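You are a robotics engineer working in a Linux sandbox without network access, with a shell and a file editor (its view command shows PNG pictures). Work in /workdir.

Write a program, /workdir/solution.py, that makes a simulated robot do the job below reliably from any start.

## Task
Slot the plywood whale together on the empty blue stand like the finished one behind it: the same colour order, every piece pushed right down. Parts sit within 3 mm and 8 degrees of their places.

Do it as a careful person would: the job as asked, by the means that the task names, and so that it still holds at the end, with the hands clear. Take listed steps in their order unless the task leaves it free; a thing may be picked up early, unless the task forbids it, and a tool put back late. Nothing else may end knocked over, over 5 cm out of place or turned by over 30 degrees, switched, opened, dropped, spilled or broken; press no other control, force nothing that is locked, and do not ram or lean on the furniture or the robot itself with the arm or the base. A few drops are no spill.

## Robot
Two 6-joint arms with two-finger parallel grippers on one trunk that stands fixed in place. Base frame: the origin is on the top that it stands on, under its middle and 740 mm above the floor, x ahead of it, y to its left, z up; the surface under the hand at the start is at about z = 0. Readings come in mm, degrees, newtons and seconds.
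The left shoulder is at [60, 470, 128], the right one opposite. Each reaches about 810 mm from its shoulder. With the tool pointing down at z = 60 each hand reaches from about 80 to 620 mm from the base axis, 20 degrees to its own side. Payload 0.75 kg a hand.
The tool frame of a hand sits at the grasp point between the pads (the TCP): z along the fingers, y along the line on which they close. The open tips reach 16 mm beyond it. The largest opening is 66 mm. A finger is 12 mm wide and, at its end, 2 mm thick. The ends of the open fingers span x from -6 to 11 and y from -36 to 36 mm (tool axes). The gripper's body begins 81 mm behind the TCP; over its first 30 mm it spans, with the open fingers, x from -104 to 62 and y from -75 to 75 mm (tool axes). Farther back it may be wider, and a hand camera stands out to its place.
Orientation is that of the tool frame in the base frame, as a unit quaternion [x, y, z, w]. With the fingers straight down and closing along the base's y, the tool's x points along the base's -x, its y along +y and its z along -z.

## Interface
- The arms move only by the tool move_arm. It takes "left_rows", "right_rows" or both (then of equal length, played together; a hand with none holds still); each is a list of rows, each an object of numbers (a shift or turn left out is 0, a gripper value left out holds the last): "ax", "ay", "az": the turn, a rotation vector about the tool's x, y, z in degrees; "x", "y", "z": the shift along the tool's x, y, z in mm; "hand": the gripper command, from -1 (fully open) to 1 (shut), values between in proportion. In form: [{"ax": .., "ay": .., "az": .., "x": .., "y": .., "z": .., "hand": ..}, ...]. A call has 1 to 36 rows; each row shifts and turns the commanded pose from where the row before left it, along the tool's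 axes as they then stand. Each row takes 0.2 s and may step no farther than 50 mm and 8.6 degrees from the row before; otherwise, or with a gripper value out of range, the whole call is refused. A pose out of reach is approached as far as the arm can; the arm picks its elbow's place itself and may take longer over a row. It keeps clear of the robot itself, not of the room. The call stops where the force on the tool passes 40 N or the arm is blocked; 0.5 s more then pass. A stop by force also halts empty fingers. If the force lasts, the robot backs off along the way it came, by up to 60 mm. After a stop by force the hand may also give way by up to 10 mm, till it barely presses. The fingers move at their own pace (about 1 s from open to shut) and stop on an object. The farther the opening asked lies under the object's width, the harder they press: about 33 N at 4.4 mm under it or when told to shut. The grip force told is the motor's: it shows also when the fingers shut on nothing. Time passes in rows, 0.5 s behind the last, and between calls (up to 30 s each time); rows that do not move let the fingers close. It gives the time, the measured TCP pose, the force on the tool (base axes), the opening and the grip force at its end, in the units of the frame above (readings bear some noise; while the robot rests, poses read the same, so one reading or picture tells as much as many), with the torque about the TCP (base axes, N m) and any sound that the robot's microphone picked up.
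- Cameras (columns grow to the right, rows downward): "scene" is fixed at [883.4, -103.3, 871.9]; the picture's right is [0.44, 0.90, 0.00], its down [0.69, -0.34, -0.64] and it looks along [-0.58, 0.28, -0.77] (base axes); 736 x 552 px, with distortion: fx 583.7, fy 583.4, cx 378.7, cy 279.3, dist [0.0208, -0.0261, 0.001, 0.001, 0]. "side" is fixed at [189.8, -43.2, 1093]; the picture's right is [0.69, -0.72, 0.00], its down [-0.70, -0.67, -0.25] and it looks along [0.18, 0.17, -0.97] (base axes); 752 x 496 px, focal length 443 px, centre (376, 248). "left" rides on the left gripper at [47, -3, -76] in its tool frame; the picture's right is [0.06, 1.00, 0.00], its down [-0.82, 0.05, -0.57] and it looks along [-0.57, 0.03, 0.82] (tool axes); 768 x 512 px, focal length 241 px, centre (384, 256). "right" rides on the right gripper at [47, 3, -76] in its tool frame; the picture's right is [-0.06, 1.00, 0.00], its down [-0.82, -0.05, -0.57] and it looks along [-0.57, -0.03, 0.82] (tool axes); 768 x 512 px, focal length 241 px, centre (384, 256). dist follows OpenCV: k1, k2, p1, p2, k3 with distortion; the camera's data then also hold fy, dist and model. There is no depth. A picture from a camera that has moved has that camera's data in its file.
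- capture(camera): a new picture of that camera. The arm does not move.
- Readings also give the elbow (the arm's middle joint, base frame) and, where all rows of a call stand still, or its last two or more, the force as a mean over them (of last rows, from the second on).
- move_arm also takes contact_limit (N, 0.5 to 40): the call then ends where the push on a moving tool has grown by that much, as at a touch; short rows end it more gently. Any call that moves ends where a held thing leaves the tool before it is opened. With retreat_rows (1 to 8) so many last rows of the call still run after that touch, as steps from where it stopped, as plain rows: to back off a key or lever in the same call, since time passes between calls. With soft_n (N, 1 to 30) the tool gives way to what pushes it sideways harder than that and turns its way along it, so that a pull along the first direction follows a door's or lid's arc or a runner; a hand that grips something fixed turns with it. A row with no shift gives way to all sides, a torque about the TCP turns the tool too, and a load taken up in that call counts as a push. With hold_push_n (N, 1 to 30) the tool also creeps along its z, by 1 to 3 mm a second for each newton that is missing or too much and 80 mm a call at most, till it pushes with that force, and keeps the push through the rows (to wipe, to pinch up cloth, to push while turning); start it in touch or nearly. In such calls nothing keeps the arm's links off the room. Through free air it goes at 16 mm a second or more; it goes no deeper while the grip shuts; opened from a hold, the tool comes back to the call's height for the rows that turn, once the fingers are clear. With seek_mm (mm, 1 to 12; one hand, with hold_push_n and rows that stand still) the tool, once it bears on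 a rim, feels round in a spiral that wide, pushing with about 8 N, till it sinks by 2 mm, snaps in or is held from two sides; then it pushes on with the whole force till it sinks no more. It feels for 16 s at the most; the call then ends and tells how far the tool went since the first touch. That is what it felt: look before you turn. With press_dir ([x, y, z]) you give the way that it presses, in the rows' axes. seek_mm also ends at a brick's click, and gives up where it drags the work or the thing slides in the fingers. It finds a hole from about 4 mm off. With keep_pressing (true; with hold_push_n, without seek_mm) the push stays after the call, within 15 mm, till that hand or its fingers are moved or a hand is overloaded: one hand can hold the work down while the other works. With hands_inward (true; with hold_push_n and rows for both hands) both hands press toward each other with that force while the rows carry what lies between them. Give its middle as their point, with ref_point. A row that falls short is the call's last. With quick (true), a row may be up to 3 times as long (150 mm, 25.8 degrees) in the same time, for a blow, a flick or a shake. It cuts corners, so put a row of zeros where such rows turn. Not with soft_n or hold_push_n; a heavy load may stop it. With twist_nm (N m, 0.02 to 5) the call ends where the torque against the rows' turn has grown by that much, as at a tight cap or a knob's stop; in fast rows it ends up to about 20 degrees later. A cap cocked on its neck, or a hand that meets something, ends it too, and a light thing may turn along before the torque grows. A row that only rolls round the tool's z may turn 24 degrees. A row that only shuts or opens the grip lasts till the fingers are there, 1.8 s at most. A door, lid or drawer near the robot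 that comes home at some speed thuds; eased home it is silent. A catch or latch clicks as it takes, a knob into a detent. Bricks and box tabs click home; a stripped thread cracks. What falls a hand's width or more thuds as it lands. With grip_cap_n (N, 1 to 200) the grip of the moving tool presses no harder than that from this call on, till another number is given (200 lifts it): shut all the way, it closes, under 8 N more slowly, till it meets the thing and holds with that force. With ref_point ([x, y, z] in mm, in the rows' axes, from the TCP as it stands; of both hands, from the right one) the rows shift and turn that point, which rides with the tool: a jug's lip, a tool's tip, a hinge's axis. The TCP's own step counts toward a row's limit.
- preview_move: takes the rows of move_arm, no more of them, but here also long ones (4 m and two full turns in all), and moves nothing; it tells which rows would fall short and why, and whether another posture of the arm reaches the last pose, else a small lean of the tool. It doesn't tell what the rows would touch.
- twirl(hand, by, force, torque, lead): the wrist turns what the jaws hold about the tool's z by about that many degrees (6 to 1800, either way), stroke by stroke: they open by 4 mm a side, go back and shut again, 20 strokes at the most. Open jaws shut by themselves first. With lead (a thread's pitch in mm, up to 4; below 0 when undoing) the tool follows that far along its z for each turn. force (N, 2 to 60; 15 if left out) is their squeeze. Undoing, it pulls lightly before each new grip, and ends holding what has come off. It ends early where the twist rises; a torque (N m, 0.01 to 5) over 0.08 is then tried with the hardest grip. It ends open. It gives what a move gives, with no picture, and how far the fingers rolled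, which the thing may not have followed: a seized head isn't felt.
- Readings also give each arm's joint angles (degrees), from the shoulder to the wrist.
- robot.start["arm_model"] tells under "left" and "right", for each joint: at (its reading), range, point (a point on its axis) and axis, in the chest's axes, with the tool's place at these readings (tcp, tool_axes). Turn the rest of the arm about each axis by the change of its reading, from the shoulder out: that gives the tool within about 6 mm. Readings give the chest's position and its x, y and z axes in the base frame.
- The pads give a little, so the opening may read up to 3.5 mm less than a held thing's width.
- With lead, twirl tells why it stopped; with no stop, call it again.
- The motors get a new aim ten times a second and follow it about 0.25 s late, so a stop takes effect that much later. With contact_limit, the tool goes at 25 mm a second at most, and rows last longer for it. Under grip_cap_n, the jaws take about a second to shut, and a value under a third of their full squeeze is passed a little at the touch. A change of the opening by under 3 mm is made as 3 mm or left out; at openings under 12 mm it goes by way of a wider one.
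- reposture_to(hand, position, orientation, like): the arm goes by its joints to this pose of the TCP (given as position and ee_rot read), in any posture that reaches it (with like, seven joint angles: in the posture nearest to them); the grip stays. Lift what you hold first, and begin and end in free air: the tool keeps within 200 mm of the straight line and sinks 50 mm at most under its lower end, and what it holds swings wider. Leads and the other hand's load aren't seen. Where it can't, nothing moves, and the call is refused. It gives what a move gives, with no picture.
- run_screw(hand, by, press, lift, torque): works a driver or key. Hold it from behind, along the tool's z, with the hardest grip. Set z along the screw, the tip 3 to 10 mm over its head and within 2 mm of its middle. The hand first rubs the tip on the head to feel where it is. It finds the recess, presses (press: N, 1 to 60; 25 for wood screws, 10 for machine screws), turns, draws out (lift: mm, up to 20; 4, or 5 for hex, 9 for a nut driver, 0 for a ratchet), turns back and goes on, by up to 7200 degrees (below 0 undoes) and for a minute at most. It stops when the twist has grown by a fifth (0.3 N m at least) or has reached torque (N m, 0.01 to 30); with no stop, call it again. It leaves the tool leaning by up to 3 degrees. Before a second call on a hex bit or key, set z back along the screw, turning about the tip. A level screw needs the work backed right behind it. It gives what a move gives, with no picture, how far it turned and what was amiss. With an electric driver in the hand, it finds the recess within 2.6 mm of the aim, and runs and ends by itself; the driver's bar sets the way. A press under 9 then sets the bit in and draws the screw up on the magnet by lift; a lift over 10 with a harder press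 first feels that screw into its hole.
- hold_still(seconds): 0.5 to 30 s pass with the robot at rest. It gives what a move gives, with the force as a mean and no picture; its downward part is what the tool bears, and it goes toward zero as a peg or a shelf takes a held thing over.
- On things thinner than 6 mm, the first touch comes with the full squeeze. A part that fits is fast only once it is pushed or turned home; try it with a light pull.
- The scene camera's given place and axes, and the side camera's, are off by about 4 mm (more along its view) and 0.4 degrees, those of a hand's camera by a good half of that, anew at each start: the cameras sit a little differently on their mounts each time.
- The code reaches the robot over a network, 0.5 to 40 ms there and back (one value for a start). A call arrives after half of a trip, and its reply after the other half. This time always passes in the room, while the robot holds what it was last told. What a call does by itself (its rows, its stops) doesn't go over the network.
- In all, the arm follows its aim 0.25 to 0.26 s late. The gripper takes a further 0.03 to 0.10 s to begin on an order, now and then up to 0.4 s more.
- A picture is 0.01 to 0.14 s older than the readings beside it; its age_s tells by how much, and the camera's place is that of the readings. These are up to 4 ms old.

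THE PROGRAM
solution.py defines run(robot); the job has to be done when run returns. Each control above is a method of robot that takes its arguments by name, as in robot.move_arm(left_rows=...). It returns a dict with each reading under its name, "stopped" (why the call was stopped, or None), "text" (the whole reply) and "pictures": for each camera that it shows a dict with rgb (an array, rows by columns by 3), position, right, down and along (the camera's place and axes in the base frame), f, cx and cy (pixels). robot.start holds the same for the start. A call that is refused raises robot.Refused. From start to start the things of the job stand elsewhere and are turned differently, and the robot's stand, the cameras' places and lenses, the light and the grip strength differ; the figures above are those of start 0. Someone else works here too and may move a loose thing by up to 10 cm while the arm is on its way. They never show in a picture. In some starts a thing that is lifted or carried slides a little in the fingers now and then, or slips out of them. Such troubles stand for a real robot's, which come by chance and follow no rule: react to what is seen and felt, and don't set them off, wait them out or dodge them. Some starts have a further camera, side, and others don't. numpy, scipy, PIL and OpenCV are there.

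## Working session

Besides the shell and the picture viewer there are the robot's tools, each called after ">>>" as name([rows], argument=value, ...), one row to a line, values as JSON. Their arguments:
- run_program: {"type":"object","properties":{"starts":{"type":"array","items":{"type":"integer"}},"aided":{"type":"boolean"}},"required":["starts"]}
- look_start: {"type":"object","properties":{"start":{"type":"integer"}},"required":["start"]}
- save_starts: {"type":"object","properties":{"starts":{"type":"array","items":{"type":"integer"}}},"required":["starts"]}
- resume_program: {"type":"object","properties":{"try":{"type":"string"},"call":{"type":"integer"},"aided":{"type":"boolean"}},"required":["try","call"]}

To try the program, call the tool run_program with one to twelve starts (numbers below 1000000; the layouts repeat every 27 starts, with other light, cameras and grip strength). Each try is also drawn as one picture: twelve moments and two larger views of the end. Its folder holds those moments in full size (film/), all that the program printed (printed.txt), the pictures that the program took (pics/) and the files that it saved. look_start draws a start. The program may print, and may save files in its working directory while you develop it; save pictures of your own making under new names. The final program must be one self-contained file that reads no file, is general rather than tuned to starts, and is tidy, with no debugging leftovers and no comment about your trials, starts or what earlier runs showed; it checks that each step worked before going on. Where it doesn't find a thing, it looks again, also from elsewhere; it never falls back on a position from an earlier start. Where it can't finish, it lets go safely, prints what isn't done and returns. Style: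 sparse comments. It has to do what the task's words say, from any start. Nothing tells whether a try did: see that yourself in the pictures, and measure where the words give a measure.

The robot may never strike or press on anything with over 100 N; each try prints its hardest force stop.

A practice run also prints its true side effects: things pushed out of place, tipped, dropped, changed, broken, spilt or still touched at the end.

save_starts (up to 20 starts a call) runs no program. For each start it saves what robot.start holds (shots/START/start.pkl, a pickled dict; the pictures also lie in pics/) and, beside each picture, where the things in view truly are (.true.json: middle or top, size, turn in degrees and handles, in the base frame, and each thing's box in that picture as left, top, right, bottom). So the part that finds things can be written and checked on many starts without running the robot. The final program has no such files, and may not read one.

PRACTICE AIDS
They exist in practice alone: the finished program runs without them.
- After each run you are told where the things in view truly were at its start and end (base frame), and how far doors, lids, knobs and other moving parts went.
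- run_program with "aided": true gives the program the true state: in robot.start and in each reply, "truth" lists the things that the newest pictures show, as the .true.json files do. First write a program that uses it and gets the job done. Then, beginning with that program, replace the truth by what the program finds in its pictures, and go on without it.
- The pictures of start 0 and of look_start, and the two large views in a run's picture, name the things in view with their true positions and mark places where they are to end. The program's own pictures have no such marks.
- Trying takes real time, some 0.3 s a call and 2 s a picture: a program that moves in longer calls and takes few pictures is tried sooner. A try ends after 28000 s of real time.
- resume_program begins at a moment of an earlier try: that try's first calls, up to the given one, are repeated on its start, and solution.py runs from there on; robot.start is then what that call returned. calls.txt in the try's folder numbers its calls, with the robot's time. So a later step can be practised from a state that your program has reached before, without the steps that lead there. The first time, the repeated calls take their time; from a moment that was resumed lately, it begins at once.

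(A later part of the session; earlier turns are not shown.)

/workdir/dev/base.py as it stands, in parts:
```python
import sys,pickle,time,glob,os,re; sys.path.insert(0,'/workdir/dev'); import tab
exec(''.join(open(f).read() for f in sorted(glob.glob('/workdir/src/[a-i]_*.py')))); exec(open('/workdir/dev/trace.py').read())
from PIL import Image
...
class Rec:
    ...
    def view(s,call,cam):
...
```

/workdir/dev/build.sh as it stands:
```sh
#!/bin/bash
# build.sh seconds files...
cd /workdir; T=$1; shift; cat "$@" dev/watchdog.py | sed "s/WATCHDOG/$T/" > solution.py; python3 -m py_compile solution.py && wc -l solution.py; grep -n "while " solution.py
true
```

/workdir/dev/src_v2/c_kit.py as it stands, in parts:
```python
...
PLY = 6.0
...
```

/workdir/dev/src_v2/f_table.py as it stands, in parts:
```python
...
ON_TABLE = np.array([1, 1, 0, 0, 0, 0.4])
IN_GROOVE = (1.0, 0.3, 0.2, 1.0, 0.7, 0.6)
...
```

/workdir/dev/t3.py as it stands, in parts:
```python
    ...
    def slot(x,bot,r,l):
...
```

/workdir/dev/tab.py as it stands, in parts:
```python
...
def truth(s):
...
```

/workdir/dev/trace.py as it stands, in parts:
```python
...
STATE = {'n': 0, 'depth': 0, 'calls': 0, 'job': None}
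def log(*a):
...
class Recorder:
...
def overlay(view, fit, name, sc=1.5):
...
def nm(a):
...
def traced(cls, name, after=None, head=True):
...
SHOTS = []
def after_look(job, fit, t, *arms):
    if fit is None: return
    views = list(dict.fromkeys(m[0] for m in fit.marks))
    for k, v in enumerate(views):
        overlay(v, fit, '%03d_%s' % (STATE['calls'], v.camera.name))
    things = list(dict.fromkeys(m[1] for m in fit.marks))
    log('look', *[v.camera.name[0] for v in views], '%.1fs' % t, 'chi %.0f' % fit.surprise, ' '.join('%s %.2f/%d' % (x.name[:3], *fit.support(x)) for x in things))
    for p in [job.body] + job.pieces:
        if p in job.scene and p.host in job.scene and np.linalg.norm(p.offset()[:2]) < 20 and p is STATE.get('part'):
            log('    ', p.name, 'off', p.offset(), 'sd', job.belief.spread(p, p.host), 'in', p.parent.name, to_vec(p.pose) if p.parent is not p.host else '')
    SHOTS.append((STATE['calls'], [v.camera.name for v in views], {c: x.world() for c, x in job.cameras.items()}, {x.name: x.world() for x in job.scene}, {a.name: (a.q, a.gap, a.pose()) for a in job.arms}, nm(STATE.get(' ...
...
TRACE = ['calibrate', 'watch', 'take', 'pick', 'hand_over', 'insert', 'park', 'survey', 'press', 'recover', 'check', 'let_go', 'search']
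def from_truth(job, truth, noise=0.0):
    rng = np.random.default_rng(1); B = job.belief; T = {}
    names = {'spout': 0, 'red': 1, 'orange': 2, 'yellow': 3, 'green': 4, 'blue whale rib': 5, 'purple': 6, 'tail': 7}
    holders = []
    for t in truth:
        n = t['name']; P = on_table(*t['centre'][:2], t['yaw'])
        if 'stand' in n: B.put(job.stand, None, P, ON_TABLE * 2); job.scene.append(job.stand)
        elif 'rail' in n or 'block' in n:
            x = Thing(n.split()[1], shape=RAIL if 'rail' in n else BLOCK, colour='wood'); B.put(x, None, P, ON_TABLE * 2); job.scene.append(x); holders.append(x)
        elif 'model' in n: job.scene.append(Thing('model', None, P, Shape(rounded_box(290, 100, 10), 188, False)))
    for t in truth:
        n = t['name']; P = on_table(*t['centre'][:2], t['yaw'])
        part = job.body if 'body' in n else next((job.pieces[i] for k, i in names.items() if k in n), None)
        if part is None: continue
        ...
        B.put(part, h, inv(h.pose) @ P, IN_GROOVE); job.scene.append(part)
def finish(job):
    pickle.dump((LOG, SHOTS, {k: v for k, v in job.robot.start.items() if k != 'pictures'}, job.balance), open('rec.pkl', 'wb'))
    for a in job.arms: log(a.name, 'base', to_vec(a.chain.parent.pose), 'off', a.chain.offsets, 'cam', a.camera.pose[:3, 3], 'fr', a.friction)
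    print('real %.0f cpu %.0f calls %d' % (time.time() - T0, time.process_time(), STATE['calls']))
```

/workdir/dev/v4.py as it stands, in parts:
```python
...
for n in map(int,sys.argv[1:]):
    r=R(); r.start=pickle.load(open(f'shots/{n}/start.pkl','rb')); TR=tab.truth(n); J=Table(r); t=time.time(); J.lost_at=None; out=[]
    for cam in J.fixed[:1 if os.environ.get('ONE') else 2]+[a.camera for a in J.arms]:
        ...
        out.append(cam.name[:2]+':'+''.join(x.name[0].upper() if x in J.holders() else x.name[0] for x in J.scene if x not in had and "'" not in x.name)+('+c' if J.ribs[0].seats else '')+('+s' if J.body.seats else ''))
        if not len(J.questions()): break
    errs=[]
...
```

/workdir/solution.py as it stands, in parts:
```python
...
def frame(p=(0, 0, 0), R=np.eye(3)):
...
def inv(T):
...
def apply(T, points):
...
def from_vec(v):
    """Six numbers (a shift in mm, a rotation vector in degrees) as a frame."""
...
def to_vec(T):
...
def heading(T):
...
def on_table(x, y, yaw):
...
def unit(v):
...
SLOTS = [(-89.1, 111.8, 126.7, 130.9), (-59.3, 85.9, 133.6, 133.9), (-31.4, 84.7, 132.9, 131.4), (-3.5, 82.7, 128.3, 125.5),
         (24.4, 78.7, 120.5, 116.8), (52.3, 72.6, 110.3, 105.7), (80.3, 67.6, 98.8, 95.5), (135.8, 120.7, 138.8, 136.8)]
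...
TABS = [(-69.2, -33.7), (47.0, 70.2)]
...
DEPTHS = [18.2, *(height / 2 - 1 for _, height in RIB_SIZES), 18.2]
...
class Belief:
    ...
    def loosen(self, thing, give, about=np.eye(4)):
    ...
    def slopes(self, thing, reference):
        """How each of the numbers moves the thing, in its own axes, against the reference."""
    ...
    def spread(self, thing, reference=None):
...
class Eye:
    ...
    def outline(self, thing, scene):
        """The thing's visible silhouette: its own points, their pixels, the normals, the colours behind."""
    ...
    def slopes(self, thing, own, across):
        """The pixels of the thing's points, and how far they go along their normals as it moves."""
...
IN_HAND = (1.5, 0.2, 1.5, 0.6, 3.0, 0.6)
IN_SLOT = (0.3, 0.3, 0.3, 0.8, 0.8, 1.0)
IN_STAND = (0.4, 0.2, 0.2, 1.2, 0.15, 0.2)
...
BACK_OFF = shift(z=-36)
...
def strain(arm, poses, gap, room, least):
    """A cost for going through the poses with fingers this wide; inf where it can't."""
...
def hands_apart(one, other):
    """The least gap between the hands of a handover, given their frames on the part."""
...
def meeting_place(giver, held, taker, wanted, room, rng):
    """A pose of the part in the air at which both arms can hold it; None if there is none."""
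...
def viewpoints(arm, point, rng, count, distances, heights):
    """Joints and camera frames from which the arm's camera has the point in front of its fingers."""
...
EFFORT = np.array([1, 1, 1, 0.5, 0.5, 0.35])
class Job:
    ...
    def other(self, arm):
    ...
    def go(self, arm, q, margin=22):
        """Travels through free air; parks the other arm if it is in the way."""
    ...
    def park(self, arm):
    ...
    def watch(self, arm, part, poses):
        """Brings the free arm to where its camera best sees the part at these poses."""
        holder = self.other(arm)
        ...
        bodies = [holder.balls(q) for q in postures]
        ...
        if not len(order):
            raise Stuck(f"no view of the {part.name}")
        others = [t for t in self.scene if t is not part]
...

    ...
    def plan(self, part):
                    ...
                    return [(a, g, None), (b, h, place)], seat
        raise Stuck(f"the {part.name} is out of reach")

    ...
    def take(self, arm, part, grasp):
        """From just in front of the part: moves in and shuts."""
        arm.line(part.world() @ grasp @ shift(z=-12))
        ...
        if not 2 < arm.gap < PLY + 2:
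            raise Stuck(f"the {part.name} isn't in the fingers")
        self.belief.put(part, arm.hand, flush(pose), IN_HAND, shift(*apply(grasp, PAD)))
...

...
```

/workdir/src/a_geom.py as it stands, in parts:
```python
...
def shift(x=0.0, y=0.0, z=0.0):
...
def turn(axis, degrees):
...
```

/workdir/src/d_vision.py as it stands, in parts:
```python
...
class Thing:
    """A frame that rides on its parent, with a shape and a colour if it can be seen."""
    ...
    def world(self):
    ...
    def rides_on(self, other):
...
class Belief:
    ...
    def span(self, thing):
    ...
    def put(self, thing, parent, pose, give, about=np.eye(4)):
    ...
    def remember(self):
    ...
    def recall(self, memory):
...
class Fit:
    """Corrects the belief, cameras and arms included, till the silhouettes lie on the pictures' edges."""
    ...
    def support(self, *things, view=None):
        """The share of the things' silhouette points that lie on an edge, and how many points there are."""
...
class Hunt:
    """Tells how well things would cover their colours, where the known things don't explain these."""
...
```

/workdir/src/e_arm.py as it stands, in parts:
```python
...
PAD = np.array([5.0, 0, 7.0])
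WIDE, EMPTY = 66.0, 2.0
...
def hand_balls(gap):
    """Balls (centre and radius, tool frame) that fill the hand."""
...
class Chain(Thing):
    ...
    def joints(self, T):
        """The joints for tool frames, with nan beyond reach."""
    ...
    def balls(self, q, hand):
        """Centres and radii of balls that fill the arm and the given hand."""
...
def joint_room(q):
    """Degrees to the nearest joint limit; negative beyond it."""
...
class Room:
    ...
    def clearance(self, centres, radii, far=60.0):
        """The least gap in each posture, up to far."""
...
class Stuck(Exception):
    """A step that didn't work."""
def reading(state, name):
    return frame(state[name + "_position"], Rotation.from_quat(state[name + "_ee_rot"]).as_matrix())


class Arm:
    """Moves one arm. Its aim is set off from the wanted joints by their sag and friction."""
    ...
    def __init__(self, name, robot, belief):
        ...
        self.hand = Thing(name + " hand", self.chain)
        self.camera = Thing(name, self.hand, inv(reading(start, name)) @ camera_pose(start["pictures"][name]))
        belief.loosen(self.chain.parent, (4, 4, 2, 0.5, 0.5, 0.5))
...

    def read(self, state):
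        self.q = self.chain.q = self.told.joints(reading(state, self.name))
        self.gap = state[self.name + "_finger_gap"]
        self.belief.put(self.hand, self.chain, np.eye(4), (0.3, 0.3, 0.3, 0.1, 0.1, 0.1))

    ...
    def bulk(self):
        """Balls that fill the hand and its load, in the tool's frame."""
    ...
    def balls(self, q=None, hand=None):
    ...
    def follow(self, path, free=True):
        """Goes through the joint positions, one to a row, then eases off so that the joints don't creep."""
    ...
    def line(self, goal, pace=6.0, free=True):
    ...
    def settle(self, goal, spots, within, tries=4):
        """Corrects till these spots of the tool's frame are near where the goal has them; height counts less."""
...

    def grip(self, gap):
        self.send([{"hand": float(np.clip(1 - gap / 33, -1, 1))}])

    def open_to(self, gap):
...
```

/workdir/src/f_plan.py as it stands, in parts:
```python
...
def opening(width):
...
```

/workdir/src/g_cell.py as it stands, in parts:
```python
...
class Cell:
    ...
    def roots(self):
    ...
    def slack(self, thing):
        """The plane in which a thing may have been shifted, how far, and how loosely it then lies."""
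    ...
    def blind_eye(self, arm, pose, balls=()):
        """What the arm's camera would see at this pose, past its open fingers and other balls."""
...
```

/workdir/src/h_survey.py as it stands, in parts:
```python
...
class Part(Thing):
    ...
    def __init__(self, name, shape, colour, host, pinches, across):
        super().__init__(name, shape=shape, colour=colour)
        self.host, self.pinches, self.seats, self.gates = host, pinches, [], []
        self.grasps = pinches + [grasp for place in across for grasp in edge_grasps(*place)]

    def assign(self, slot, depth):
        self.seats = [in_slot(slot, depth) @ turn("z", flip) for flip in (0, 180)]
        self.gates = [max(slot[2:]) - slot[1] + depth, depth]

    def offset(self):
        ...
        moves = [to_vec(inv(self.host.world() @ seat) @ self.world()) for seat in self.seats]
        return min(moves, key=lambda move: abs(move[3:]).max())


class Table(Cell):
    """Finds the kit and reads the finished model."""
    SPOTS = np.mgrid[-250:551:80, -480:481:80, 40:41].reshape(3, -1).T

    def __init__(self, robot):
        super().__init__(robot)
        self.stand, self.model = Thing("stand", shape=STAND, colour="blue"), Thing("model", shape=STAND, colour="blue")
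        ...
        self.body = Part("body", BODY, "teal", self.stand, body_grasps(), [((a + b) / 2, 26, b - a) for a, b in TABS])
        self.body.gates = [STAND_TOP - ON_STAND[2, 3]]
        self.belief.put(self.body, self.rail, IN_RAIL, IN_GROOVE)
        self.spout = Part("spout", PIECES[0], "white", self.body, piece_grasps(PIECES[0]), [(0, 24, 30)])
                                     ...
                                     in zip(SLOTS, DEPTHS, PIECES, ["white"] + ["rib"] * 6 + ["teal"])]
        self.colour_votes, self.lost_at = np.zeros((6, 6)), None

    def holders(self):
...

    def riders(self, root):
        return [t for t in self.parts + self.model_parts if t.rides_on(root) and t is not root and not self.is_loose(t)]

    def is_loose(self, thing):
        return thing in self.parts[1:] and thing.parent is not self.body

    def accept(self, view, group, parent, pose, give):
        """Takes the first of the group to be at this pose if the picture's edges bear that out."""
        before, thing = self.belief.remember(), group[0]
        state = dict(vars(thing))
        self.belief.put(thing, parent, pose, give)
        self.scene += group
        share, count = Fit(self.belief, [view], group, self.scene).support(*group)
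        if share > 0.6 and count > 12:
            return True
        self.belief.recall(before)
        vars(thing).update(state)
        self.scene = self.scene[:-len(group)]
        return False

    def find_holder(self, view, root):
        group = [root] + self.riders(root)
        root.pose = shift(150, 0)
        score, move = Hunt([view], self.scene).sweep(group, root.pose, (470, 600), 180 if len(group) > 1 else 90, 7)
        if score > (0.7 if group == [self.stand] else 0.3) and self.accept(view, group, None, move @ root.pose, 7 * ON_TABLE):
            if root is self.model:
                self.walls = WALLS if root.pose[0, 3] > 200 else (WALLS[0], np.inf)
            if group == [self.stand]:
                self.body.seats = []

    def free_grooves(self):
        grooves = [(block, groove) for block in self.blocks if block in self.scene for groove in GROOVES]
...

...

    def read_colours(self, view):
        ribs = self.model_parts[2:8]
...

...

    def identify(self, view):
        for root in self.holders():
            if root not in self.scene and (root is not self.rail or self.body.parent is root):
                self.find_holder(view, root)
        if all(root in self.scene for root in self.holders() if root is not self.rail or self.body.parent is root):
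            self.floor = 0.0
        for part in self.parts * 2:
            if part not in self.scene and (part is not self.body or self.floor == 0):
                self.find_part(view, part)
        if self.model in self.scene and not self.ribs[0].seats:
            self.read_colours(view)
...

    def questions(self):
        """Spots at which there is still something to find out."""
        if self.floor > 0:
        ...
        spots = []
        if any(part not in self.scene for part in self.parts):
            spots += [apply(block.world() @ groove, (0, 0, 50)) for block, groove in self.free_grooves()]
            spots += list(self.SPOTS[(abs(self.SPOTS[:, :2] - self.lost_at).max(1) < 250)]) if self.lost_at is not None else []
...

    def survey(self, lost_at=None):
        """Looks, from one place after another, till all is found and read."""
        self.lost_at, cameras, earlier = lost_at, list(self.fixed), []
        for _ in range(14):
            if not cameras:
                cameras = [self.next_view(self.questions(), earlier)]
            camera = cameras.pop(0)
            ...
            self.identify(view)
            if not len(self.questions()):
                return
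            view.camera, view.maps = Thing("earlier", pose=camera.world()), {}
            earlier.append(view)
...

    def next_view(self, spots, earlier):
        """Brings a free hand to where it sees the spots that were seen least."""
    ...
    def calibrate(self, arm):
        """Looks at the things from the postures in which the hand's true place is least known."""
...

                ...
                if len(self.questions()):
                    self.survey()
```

View /workdir/dev/a.png

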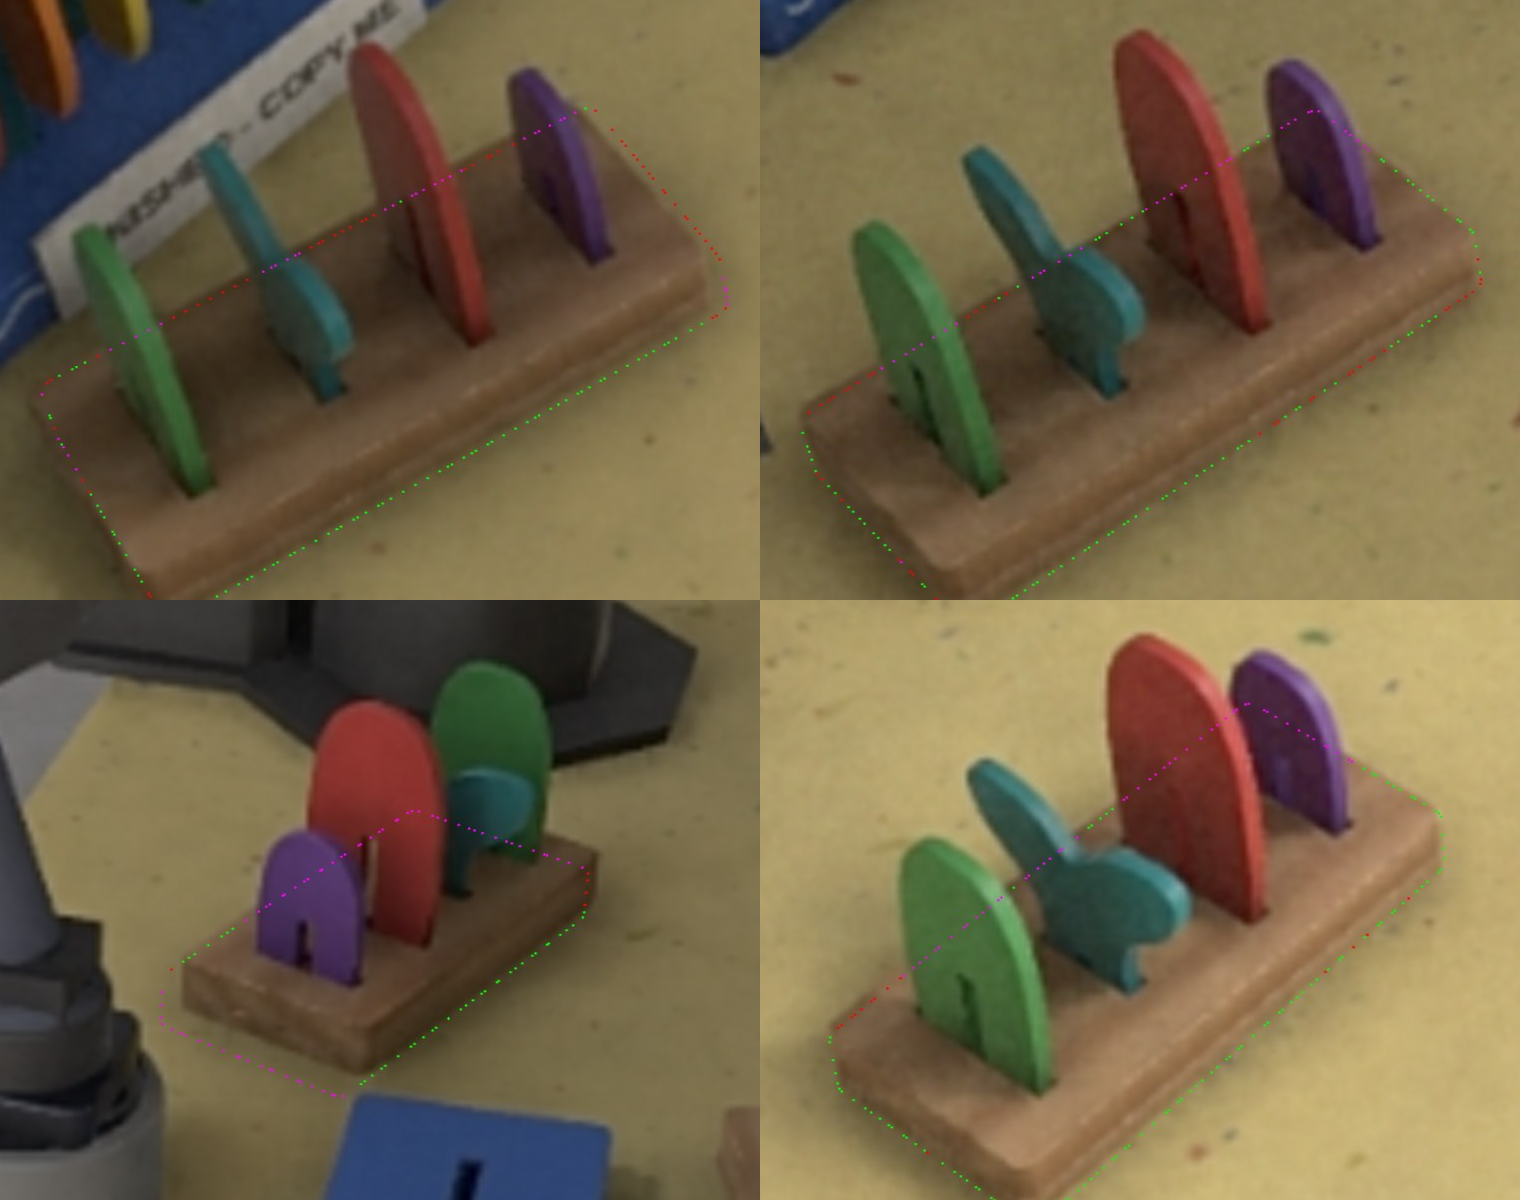

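```bash
cd /workdir; python3 - <<'E'
p='src/h_survey.py'; s=open(p).read()
a=s.index("    def riders(self"); b=s.index("    def free_grooves")
s=s[:a]+'''    def riders(self, root):
        """What would go along with a holder; a block's pieces are sought one by one."""
        return [] if root in self.blocks else [t for t in self.parts + self.model_parts if t.rides_on(root)]

    def accept(self, view, group, parent, pose, give):
        """Takes the first of the group to be at this pose if the picture's edges bear that out."""
        before, scene, thing = self.belief.remember(), self.scene, group[0]
        self.belief.put(thing, parent, pose, give)
        self.scene = scene + group
        if thing in self.blocks:
            for part in self.parts[1:]:
                self.find_part(view, part, self.free_grooves(thing))
            group = self.group(thing)
        share, count = Fit(self.belief, [view], group, self.scene).support(*group)
        if share < 0.6 or count < 12:
            self.belief.recall(before)
            self.scene = scene
        return thing in self.scene

    def find_holder(self, view, root):
        hunt, group, root.pose = Hunt([view], self.scene), [root] + self.riders(root), shift(150, 0)
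        for sweep in (((470, 600), 180 if len(group) > 1 else 90, 7), ((16, 16), 8, 2)):
            score, move = hunt.sweep(group, root.pose, *sweep)
            root.pose = move @ root.pose
        if score > (0.7 if group == [self.stand] else 0.3) and self.accept(view, group, None, root.pose, 7 * ON_TABLE):
            if root is self.model:
                self.walls = WALLS if root.pose[0, 3] > 200 else (WALLS[0], np.inf)
            if group == [self.stand]:
                self.body.seats = []

'''+s[b:]
a=s.index("    def free_grooves"); b=s.index("    def read_colours")
s=s[:a]+'''    def free_grooves(self, *blocks):
        return [(block, groove) for block in blocks for groove in GROOVES if block in self.scene
                and not any(t.parent is block and abs(t.pose[0, 3] - groove[0, 3]) < 20 for t in self.scene)]

    def find_part(self, view, part, places, lying=False):
        """Seeks a missing part at these places, and perhaps lying anywhere."""
        if part in self.scene:
            return
        hunt, options = Hunt([view], self.scene), []
        for parent, pose in places:
            if parent in self.scene:
                ghost = Thing("ghost", parent, pose, part.shape, part.colour)
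                options.append((hunt.sweep([ghost], ghost.world(), (9, 9), 0, 3)[0], parent, pose, IN_GROOVE * [3, 3, 1, 1, 1, 2]))
        for side in (90, -90)[:lying * (1 + (part is self.body))]:
            ghost = Thing("ghost", None, shift(150, 0, PLY / 2) @ turn("x", side) @ shift(*-part.shape.middle), part.shape, part.colour)
            score, move = hunt.sweep([ghost], shift(150, 0), (470, 600), 180, 5)
            options.append((score - 0.25, None, move @ ghost.pose, FALLEN))
        for score, parent, pose, give in sorted(options, key=lambda option: -option[0])[:2]:
            if score > 0.15 and self.accept(view, [part], parent, pose, give):
                return

'''+s[b:]
a=s.index("    def identify"); b=s.index("        if self.model in self.scene and not self.ribs[0].seats")
s=s[:a]+'''    def identify(self, view):
        for root in self.holders():
            if root not in self.scene:
                self.find_holder(view, root)
        if all(root in self.scene for root in self.holders()):
            self.floor = 0.0
        for part in self.parts:
            places = [(self.rail, IN_RAIL @ turn("z", flip)) for flip in (0, 180)] if part is self.body else self.free_grooves(*self.blocks)
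            self.find_part(view, part, places + [(part.host, seat) for seat in part.seats[:1]], self.floor == 0)
'''+s[b:]
s=s.replace("in self.free_grooves()]","in self.free_grooves(*self.blocks)]")
s=s.replace("""        self.colour_votes, self.lost_at""","""        for thing in self.holders() + self.parts:
            self.belief.span(thing)
        self.colour_votes, self.lost_at""")
open(p,'w').write(s)
E
(ONE=1 timeout 500 python3 dev/v4.py $(seq 0 9) > /tmp/a.txt 2>&1 &  ONE=1 timeout 500 python3 dev/v4.py $(seq 10 19) > /tmp/b.txt 2>&1; wait); cat /tmp/a.txt /tmp/b.txt
```

```text
0 sc:SRbBoybsBrgpt le:+s ri:+s MISSING ['model'] [] 9s
1 sc:SRbBrgptBoyM+s le:bs+s ri:+s MISSING [] [] 13s
2 sc:RbBoybBrgpt le: ri: MISSING ['stand', 'model', 'spout'] [] 11s
3 sc:SRbBoybBrgptMs+s le:+s ri:+s MISSING [] [] 10s
4 sc:BoyM+c le:s+c ri:+c MISSING ['stand', 'rail', 'block', 'body', 'red rib', 'green rib', 'blue rib', 'purple rib', 'tail'] [] 8s
5 sc:SRbBoybsBrgpt+s le:+s ri:+s MISSING ['model'] [] 15s
6 sc:SRbBoybsBrgpt+s le:+s ri:+s MISSING ['model'] ['block 599'] 13s
7 sc:SRbBrgpt+s le:+s ri:+s MISSING ['block', 'model', 'orange rib', 'yellow rib', 'blue rib', 'spout'] [] 6s
8 sc:SRbBoybsBrptM+c+s le:+c+s ri:+c+s MISSING ['green rib'] [] 8s
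9 sc:SBoybsBrgptM+c+s le:+c+s ri:+c+s MISSING ['rail', 'body'] [] 8s
10 sc:SRbBrgptBoybsM+c le:+c ri:+c MISSING [] [] 24s
11 sc:SRbBrgpt+s le:Boybs+s ri:+s MISSING ['model'] [] 9s
12 sc:BoybsBrptM+c le:+c ri:S+c+s MISSING ['rail', 'body', 'green rib'] ['block 29'] 6s
13 sc:SBrgptBoybsM+c+s le:+c+s ri:Rb+c+s MISSING [] [] 7s
14 sc:SRbBrgptM+s le:Boybs+s ri:+s MISSING [] [] 13s
15 sc:SRbBoybsBrgptM+c+s MISSING [] [] 6s
16 sc:SBrgptBoybsM+c+s le:+c+s ri:+c+s MISSING ['rail', 'body'] [] 15s
17 sc:Boybs le:Bp ri:rgt MISSING ['stand', 'rail', 'model', 'body'] [] 9s
18 sc:SRbM+c+s le:+c+s ri:Bgt+c+s MISSING ['block', 'red rib', 'orange rib', 'yellow rib', 'blue rib', 'purple rib', 'spout'] [] 6s
19 sc:SRbBoybsBrgpt+s le:+s ri:+s MISSING ['model'] [] 9s
```

```bash
cd /workdir; cat > src/i_job.py <<'E'


# ---------------------------------------------------------------- the job

Step = namedtuple("Step", "arm grasp place seat")
LET_GO = 14.0


class Job(Table):
    """Builds the whale: one hand holds a part while the other's camera watches it go in."""

    def plan(self, part):
        """The next step on the cheapest way of the part to a seat."""
        room, here, holder = self.room(but=part), part.world(), self.holder(part)
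        holds = list(itertools.product(self.arms, part.pinches))
        if holder is None:
            starts = [(g.price / 2 + strain(arm, [here @ g.frame, here @ g.frame @ BACK_OFF, shift(z=60) @ here @ g.frame],
                                            opening(g.width), room, 2.5 if g.width == PLY else -1.5), arm, g)
                      for arm, g in itertools.product(self.arms, part.pinches if here[2, 2] > 0.8 else part.grasps)]
        else:
            starts = [(0, holder, Grasp(-4, inv(part.pose), PLY if holder.gap < 2 * PLY else holder.gap))]
            holds += [starts[0][1:]] if holder.gap < 2 * PLY else []
        ends = []
        for (arm, g), seat in itertools.product(holds, part.seats):
            T = part.host.world() @ seat @ g.frame
            cost = strain(arm, [T, T @ BACK_OFF, shift(z=part.gates[0] + 22) @ T], LET_GO, room, 2 if g.price >= 0 else -1)
            if np.isfinite(cost):
                ends.append((cost + g.price, arm, g, seat))
        for cost, arm, last, seat in sorted(ends, key=lambda end: end[0])[:2]:
            ends += [(cost + 25 + g.price, self.other(arm), g, None) for g in part.pinches if hands_apart(g, last) > 8]
        routes = [(first + last + 8 * (a is not b), a, g, b, h, seat) for first, a, g in starts if np.isfinite(first)
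                  for last, b, h, seat in ends if a is not b or (g is h and seat is not None)]
        for _, a, g, b, h, seat in sorted(routes, key=lambda route: route[0])[:1500]:
            if a is b:
                return Step(a, g, None, seat)
            place = meeting_place(a, g, b, h, room, self.rng) if hands_apart(g, h) > (6 if holder is None else 4) else None
            if place is not None:
                return Step(a, g, None, seat) if holder is None else Step(b, h, place, seat)
        raise Stuck(f"the {part.name} is out of reach")

    def watch(self, arm, part, poses):
        """Brings the free arm to where its camera best sees the part at these poses."""
        holder = self.other(arm)
        postures = np.nan_to_num(holder.chain.joints(np.array(poses) @ inv(part.pose)))
        foot = np.mean([T[:3, 3] for T in poses], axis=0) + [0, 0, 15]
        q, cameras = viewpoints(arm, foot, self.rng, 4000, (150, 320), (15, 65))
        rays = foot - cameras[:, :3, 3]
        cost = (np.linalg.norm(rays, axis=1) / 100 - 2.5 * abs(unit(rays) @ poses[0][:3, 1])
                + np.linalg.norm((q - arm.q) * EFFORT, axis=1) / 150)
        room, order = self.room(arm, balls=map(holder.balls, postures)), np.argsort(cost)[:400]
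        order = order[room.clearance(*arm.chain.balls(q[order], hand_balls(WIDE)), far=30) > 24][:25]
        if not len(order):
            raise Stuck(f"no view of the {part.name}")
        others = [t for t in self.scene if t is not part]
        for k, (T, posture) in itertools.product(order, zip(poses, postures)):
            eye = self.blind_eye(arm, cameras[k], [self.fixtures, holder.balls(posture, hand_balls(PLY))])
            ghost = Thing("ghost", pose=T, shape=part.shape)
            own, _, across, _ = eye.outline(ghost, others + [ghost])
            J = eye.slopes(ghost, own, across)[1]
            cov = np.linalg.inv(J.T @ J / 4 + np.diag(1 / np.square([4, 1, 4, 1, 5, 1])))
            cost[k] += 5 * np.sqrt(cov.diagonal() @ [1, 0, 1, 0, 1, 0]) / len(poses)
        arm.open_to(WIDE)
        self.go(arm, q[order[cost[order].argmin()]])

    def confirm(self, cameras, thing, *subjects):
        """Looks, and gives up the step if the thing isn't about where it was."""
        before = thing.world()
        for load in (arm.load for arm in self.arms if arm.load is not None):
            self.belief.loosen(load, *self.slack(load)[2:])
        self.look(cameras, *subjects)
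        move = to_vec(inv(before) @ thing.world())
        if thing not in self.scene or np.linalg.norm(move[:3]) > 14 or np.linalg.norm(move[3:]) > 8:
            raise Stuck(f"the {thing.name} has moved")

    def take(self, arm, part, grasp):
        """From just in front of the part: moves in and shuts."""
        arm.line(part.world() @ grasp.frame @ shift(z=-16))
        arm.settle(part.world() @ grasp.frame @ shift(z=-16), PAD, 2.5 if grasp.width == PLY else 1.5)
        arm.line(part.world() @ grasp.frame, 4, free=grasp.width == PLY)
        arm.settle(part.world() @ grasp.frame, PAD, 1.5 if grasp.width == PLY else 4, 2)
        miss = to_vec(inv(arm.pose() @ shift(*PAD)) @ part.world() @ grasp.frame @ shift(*PAD))
        arm.grip(0)
        if not -4 < arm.gap - grasp.width < 2.5:
            arm.grip(opening(grasp.width))
            raise Stuck(f"the {part.name} isn't in the fingers")
        pad = grasp.frame @ shift(*PAD)
        pose = shift(*PAD) @ from_vec(miss * [1, 0, 1, 0, 1, 0]) @ inv(pad)
        self.belief.put(part, arm.hand, pose, IN_HAND if grasp.width == PLY else BY_EDGES, pad)
        arm.load = part

    def pick(self, arm, part, grasp):
        source = part.parent
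        arm.open_to(WIDE)
        over = arm.chain.joints(shift(z=70) @ part.world() @ grasp.frame @ BACK_OFF)
        if joint_room(over) > 0 and self.room().clearance(*arm.chain.balls(over, arm.bulk())) > 15:
            self.go(arm, over)
        self.confirm([arm.camera, self.fixed[0]], part, *self.roots())
        arm.open_to(opening(grasp.width))
        self.go(arm, arm.chain.joints(part.world() @ grasp.frame @ BACK_OFF))
        self.confirm([arm.camera], part, *self.roots())
        self.take(arm, part, grasp)
        if source is not part.host:
            arm.line(shift(z=22) @ arm.pose(), 5, free=False)
            arm.line(shift(z=34) @ arm.pose(), 12)
            if source is not None:
                self.belief.loosen(source, ON_TABLE)

    def hand_over(self, part, taker, grasp, place):
        giver = self.other(taker)
        self.go(giver, giver.chain.joints(place @ inv(part.pose)))
        self.watch(taker, part, [part.world()])
        self.confirm([taker.camera], part, part)
        taker.open_to(opening(grasp.width))
        self.go(taker, taker.chain.joints(part.world() @ grasp.frame @ BACK_OFF), 15)
        self.confirm([taker.camera], part, part)
        self.take(taker, part, grasp)
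        giver.load = None
        giver.grip(opening(giver.gap))
        giver.line(giver.pose() @ BACK_OFF, 8)

    def insert(self, arm, part, seat):
        def above(height):
            return part.host.world() @ shift(z=height) @ seat

        def hand(height):
            return above(height) @ inv(part.pose)

        def push(height):
            arm.line(hand(height), 3, free=False)
            self.belief.loosen(self.stand, ON_TABLE / 2)
            if part is not self.body:
                self.belief.loosen(self.body, IN_STAND)
            self.confirm([watcher.camera], self.stand, self.stand, part)
            return part.offset()[2]

        watcher, entry = self.other(arm), part.gates[0]
        if not part.meshed():
            self.go(arm, arm.chain.joints(hand(entry + 22)))
        self.watch(watcher, part, [above(entry + 10), above(0)])
        self.confirm([watcher.camera, arm.camera], self.stand, self.stand, part)
        for gate in [gate for gate in part.gates if part.offset()[2] > gate - 3.5]:
            for attempt in range(5):
                arm.line(hand(gate + 6), 5, free=gate == entry and not attempt)
                self.confirm([watcher.camera, arm.camera], self.stand, self.stand, part)
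                if gate == entry:
                    arm.settle(hand(gate + 2.5), apply(part.pose, part.feet), 0.7 if part is self.body else 1.3, 6)
                if push(gate - 7) < gate - 3.5:
                    break
            else:
                raise Stuck(f"the {part.name} doesn't go in")
        if not any(push(-depth) < 1.2 for depth in (4, 8, 13)):
            raise Stuck(f"the {part.name} doesn't go right down")
        arm.relax()
        self.belief.put(part, part.host, seat, IN_SLOT)
        arm.load = None
        arm.grip(LET_GO)
        arm.line(arm.pose() @ BACK_OFF, 8)
        self.look([watcher.camera, arm.camera], self.stand)

    def recover(self):
        """Gets the hands out into free air after a step that didn't work."""
        for arm in self.arms:
            if arm.load is not None and arm.gap < EMPTY:
                self.lost_at, arm.load.parent = arm.pose()[:2, 3], None
                self.scene.remove(arm.load)
                arm.load = None
        for arm in sorted(self.arms, key=lambda each: each.load is not None):
            if self.room(arm).clearance(*arm.chain.balls(arm.q, arm.bulk())) > 12:
                continue
            if arm.load is None:
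                arm.open_to(max(arm.gap, LET_GO))
                arm.line(arm.pose() @ BACK_OFF, free=False)
            else:
                rise = arm.load.gates[0] + 20 - arm.load.offset()[2] if arm.load.meshed() else 30
                arm.line(shift(z=rise) @ arm.pose(), free=False)

    def fit(self, part):
        """Takes one step after another, whatever became of the last, till the part is seated."""
        for attempt in range(16):
            try:
                if len(self.questions(part)):
                    self.survey(part)
                if part.seated():
                    return
                step, holder = self.plan(part), self.holder(part)
                if holder is None:
                    self.pick(step.arm, part, step.grasp)
                elif holder is step.arm:
                    self.insert(holder, part, step.seat)
                else:
                    self.hand_over(part, step.arm, step.grasp, step.place)
            except Stuck as trouble:
                print(trouble)
                self.recover()
        raise Stuck(f"the {part.name} isn't in its place")

    def build(self):
        for arm in self.arms:
            self.park(arm)
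        self.survey()
        for arm in self.arms:
            self.calibrate(arm)
        for part in [self.body, *self.ribs[::-1], self.spout, self.tail]:
            self.fit(part)
        for arm in self.arms:
            self.park(arm)


def run(robot):
    job = Job(robot)
    try:
        job.build()
    except Stuck as trouble:
        print("Not done:", trouble)
E
python3 - <<'E'
p='src/h_survey.py'; s=open(p).read()
s=s.replace('''        self.host, self.pinches, self.seats, self.gates = host, pinches, [], []
''','''        self.host, self.pinches, self.seats, self.gates, self.feet = host, pinches, [], [], np.zeros((1, 3))
''')
s=s.replace("self.gates = [max(slot[2:]) - slot[1] + depth, depth]","self.gates = [max(slot[2:]) - slot[1] + depth, max(depth, min(slot[2:]) - slot[1])]")
s=s.replace('''        return min(moves, key=lambda move: abs(move[3:]).max())
''','''        return min(moves, key=lambda move: abs(move[3:]).max())

    def meshed(self):
        offset = self.offset()
        return (abs(offset) < [12, 12, self.gates[0] + 3, 20, 20, 20]).all()

    def seated(self):
        return self.parent is self.host and (abs(self.offset()) < [2.5, 2.5, 1.6, 6, 6, 6]).all()
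''')
s=s.replace('''        self.body.gates = [STAND_TOP - ON_STAND[2, 3]]
''','''        self.body.gates, self.body.feet = [STAND_TOP - ON_STAND[2, 3]], np.array([(sum(tab) / 2, 0, 0) for tab in TABS])
''')
s=s.replace('''    def questions(self):
        """Spots at which there is still something to find out."""''','''    def questions(self, *parts):
        """Spots at which there is still something to find out about the holders and these parts."""''')
s=s.replace("if any(part not in self.scene for part in self.parts):","if any(part not in self.scene for part in parts):")
s=s.replace('''    def survey(self, lost_at=None):
        """Looks, from one place after another, till all is found and read."""
        self.lost_at, cameras, earlier = lost_at, list(self.fixed), []''','''    def survey(self, *parts):
        """Looks, from one place after another, till all is found and read."""
        cameras, earlier = list(self.fixed), []''')
s=s.replace("cameras = [self.next_view(self.questions(), earlier)]","cameras = [self.next_view(self.questions(*parts), earlier)]")
s=s.replace('''            if not len(self.questions()):
                return
            view.camera''','''            if not len(self.questions(*parts)):
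                return
            view.camera''')
open(p,'w').write(s)
p='src/i_job.py'; s=open(p).read()
s=s.replace("        self.survey()\n","        self.survey(*self.parts)\n")
open(p,'w').write(s)
p='src/e_arm.py'; s=open(p).read()
s=s.replace('''    def grip(self, gap):''','''    def relax(self):
        self.follow(self.q[None], free=False)

    def grip(self, gap):''')
open(p,'w').write(s)
p='dev/v4.py'; s=open(p).read()
s=s.replace("J.questions()","J.questions(*J.parts)")
open(p,'w').write(s)

p='dev/trace.py'; s=open(p).read()
a=s.index("def after_look"); b=s.index("def from_truth")
s=s[:a]+'''def after_look(job, r, t, cameras, *subjects):
    if r is None: return
    views, fit = r
    for k, v in enumerate(views):
        overlay(v, fit, '%03d_%s' % (STATE['calls'], v.camera.name))
    things = list(dict.fromkeys(m[1] for m in fit.marks))
    log('look', *[v.camera.name[:2] for v in views], '%.1fs' % t, 'chi %.0f' % fit.surprise, ' '.join('%s %.2f/%d' % (x.name[:3], *fit.support(*job.group(x))) for x in subjects if x in job.scene))
    p = STATE.get('part')
    if p in job.scene and p.host in job.scene and p.seats and np.linalg.norm(p.offset()[:2]) < 20:
        log('    ', p.name, 'off', p.offset(), 'sd', job.belief.spread(p, p.host).round(1), 'sup %.2f/%d' % fit.support(p), 'in', p.parent.name, slide(p), 'lean %.1f' % job.body.offset()[3] if p is not job.body else '')
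    elif p in job.scene and job.holder(p): log('    ', p.name, 'sup %.2f/%d' % fit.support(p), slide(p))
    SHOTS.append((STATE['calls'], [v.camera.name for v in views], {x.name: x.world() for x in job.fixed + [a.camera for a in job.arms]}, {x.name: x.world() for x in job.scene}, {a.name: (a.q, a.gap, a.pose()) for a in job.arms}, nm(p)))
def slide(p):
    return to_vec(shift(*-PAD) @ p.pose @ inv(STATE['held']) @ shift(*PAD)).round(1) if p.parent is not None and 'hand' in p.parent.name else ''
def tilt_of(g): return '%.0f@%.0f,%.0f' % (np.degrees(np.arctan2(g[2, 0] * -1, -g[2, 2])), *apply(g, PAD)[[0, 2]])
def after_plan(job, r, t, part):
    STATE['part'] = part; log('%.1fs' % t, r.arm.name, tilt_of(r.grasp.frame), 'w%.0f' % r.grasp.width, None if r.place is None else to_vec(r.place).round(), 'noseat' if r.seat is None else '')
def after_take(job, r, t, arm, part, grasp): STATE['held'] = part.pose
def after_identify(job, r, t, view):
    log('%.1fs' % t, 'missing', [x.name for x in job.holders() + job.parts if x not in job.scene], 'colours', bool(job.ribs[0].seats), 'slots', bool(job.body.seats))
def after_sweep(hunt, r, t, group, plane, reach, *a):
    if reach[0] > 17: log('sweep', group[0].name, group[0].colour, reach, '%.2f' % r[0], to_vec(inv(group[0].world()) @ r[1] @ group[0].world()).round() if reach[0] < 200 else (r[1] @ group[0].world())[:2, 3].round(), '%.1fs' % t)
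def install():
    traced(Arm, 'follow', after_follow, False); traced(Arm, 'grip', lambda a, r, t, g: log('gap', a.gap, STATE['last'][a.name + '_grasp_force']))
    traced(Job, 'look', after_look, False); traced(Job, 'plan', after_plan); traced(Job, 'take', after_take); traced(Job, 'identify', after_identify, False); traced(Hunt, 'sweep', after_sweep, False)
    for n in TRACE:
        if hasattr(Job, n): traced(Job, n)
TRACE = ['calibrate', 'watch', 'pick', 'hand_over', 'insert', 'park', 'survey', 'press', 'recover', 'check', 'let_go', 'forget', 'fit', 'next_view', 'set_down']
'''+s[s.index("def finish"):]
s=s.replace("    print('real","    for x in job.scene:\n        if \"'\" not in x.name: log('END', x.name, apply(x.world(), x.shape.middle).round(1), '%.1f' % heading(x.world()), x.offset() if x in job.parts and x.seats else '')\n    print('real")
open(p,'w').write(s)
E
cat > dev/main.py <<'E'


_plain, _Job = run, Job
class Job(_Job):
    def __init__(s, robot):
        super().__init__(robot); STATE['job'] = s
def run(robot):
    install()
    try: _plain(Recorder(robot))
    except Exception: log(traceback.format_exc()); print(traceback.format_exc())
    finish(STATE['job'])
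E
cat > dev/mock.py <<'E'
# kinematic dry run with still pictures; --blind: things come from the truth and looks do nothing
import sys,pickle,os,time
sys.path.insert(0,'/workdir/dev'); import tab
os.chdir('/workdir'); exec(open('solution.py').read())
class Mock:
    class Refused(Exception): pass
    def __init__(s,n):
        s.start=pickle.load(open(f'shots/{n}/start.pkl','rb')); s.truth=list(tab.truth(n).values()); s.r=dict(s.start); s.calls=0; s.rows=0; s.pics=0; s.r['stopped']=None
    def move_arm(s,**k):
        s.r=dict(s.r); s.calls+=1
        for h in ('left','right'):
            T=frame(s.r[h+'_position'],Rotation.from_quat(s.r[h+'_ee_rot']).as_matrix()); rows=k.get(h+'_rows') or []; assert len(rows)<=36
            for r in rows:
                v=np.array([r.get(a,0) for a in ('x','y','z','ax','ay','az')],float); assert np.linalg.norm(v[:3])<=50 and np.linalg.norm(v[3:])<=8.6,v
                T=T@from_vec(v); s.rows+=1
                if 'hand' in r: s.r[h+'_finger_gap']=max(33*(1-r['hand']),4.5)
            s.r[h+'_position']=T[:3,3]; s.r[h+'_ee_rot']=Rotation.from_matrix(T[:3,:3]).as_quat()
        return s.r
    def hold_still(s,seconds): return s.r
    def capture(s,camera): s.pics+=1; return {'pictures':{camera:s.start['pictures'][camera]}}
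def from_truth(job,*a):
    if job.scene: return
    B=job.belief; blocks=list(job.blocks)
    for t in m.truth:
        n=t['name']; P=on_table(*t['centre'][:2],t['yaw'])
        x=job.stand if 'stand' in n else job.rail if 'rail' in n else blocks.pop() if 'block' in n else job.model if 'model' in n else None
        if x: B.put(x,None,P,ON_TABLE*2); job.scene+=[x]+(job.model_parts if x is job.model else [])
    for t in m.truth:
        n=t['name']; P=on_table(*t['centre'][:2],t['yaw'])
        part=next((p for p in job.parts if p.name.split()[0] in n and ('rib' in n)==('rib' in p.name)),None)
        if part is None: continue
        P=P@(shift(-16,0,8) if part is job.body else turn('z',-90)@shift(z=8))
        h=min([job.rail]+job.blocks,key=lambda x:np.linalg.norm(x.pose[:2,3]-P[:2,3]))
        B.put(part,h,inv(h.pose)@P,IN_GROOVE); job.scene.append(part)
    job.floor=0.0; job.body.seats=[ON_STAND]
    for k,r in enumerate(job.ribs): r.assign(SLOTS[k+1],DEPTHS[k+1])
if '--blind' in sys.argv:
    def look(s,cams,*a): m.pics+=len(cams)
    Job.look=look; Job.survey=from_truth; Arm.SAG=Arm.SAG*0; Arm.FRICTION=Arm.FRICTION*0; Arm.FRICTION_BY_LOAD=Arm.FRICTION_BY_LOAD*0
m=Mock(int(sys.argv[1])); os.makedirs('/tmp/m'+sys.argv[1],exist_ok=True); os.chdir('/tmp/m'+sys.argv[1]); open('log.txt','w'); t=time.time(); run(m); print('calls',m.calls,'rows',m.rows,'pics',m.pics,'time',time.time()-t)
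E
cat > dev/mk.sh <<'E'
#!/bin/bash
cd /workdir; dev/build.sh ${1:-3000} src/[a-i]_*.py dev/trace.py dev/main.py
E
chmod +x dev/mk.sh; dev/mk.sh; timeout 300 python3 dev/mock.py 0 --blind; grep -v '> ' /tmp/m0/log.txt | head -70
```

```text
1692 solution.py
1380:    """Builds the whale: one hand holds a part while the other's camera watches it go in."""
real 16 cpu 19 calls 218
calls 218 rows 2500 pics 135 time 16.02872943878174
  0  park left
  1  park right
  2  survey body red rib orange rib yellow rib green rib blue rib purple rib spout tail
  2  calibrate left
  7  calibrate right
 12  fit body
 12   plan body
 12    0.9s left 10@10,111 w6 None 
 12   pick left body
 13    grip 22.0
 14     gap 22.0 0.1
 15    take left body
 17     grip 0.0
 18      gap 4.5 0.1
 20   plan body
 20    0.5s left 10@10,111 w6 None 
 20   insert left body
 21    watch right body
 27    grip 14.0
 28     gap 14.000000000000002 0.1
 29  fit purple rib
 29   plan purple rib
 29    0.4s left 50@-18,44 w6 None 
 29   pick left purple rib
 29    grip 66.0
 30     gap 66.0 0.1
 30    park right
 32    grip 22.0
 33     gap 22.0 0.1
 34    take left purple rib
 36     grip 0.0
 37      gap 4.5 0.1
 39   plan purple rib
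 39    0.3s left 50@-17,44 w6 None 
 39   insert left purple rib
 40    watch right purple rib
 49    grip 14.0
 50     gap 14.000000000000002 0.1
 51  fit blue rib
 51   plan blue rib
 51    0.3s left 30@-16,60 w6 None 
 51   pick left blue rib
 51    grip 66.0
 52     gap 66.0 0.1
 53    grip 22.0
 54     gap 22.0 0.1
 55    take left blue rib
 57     grip 0.0
 58      gap 4.5 0.1
 60   plan blue rib
 60    0.2s left 30@-16,60 w6 None 
 60   insert left blue rib
 61    watch right blue rib
 69    grip 14.0
 70     gap 14.000000000000002 0.1
 71  fit green rib
 71   plan green rib
 71    0.4s right 60@-3,85 w6 None 
 71   pick right green rib
 73    grip 22.0
 74     gap 22.0 0.0
 75    take right green rib
 77     grip 0.0
 78      gap 4.5 0.0
 80   plan green rib
 80    0.3s left 40@17,68 w6 [141.  -1. 283.  -4.   6.  77.] 
 80   hand_over green rib left
 81    watch left green rib
 81     grip 66.0
 82      gap 66.0 0.1
```

```bash
cd /workdir; for n in 1 3 11 13; do timeout 120 python3 dev/mock.py $n --blind | tail -4; done
```

```text
real 13 cpu 15 calls 236
calls 236 rows 2826 pics 137 time 12.676549911499023
real 16 cpu 18 calls 228
calls 228 rows 2681 pics 137 time 16.02151131629944
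real 16 cpu 18 calls 218
calls 218 rows 2725 pics 133 time 15.877249479293823
the right arm can't reach
real 23 cpu 26 calls 244
calls 244 rows 2890 pics 140 time 22.84613800048828
```

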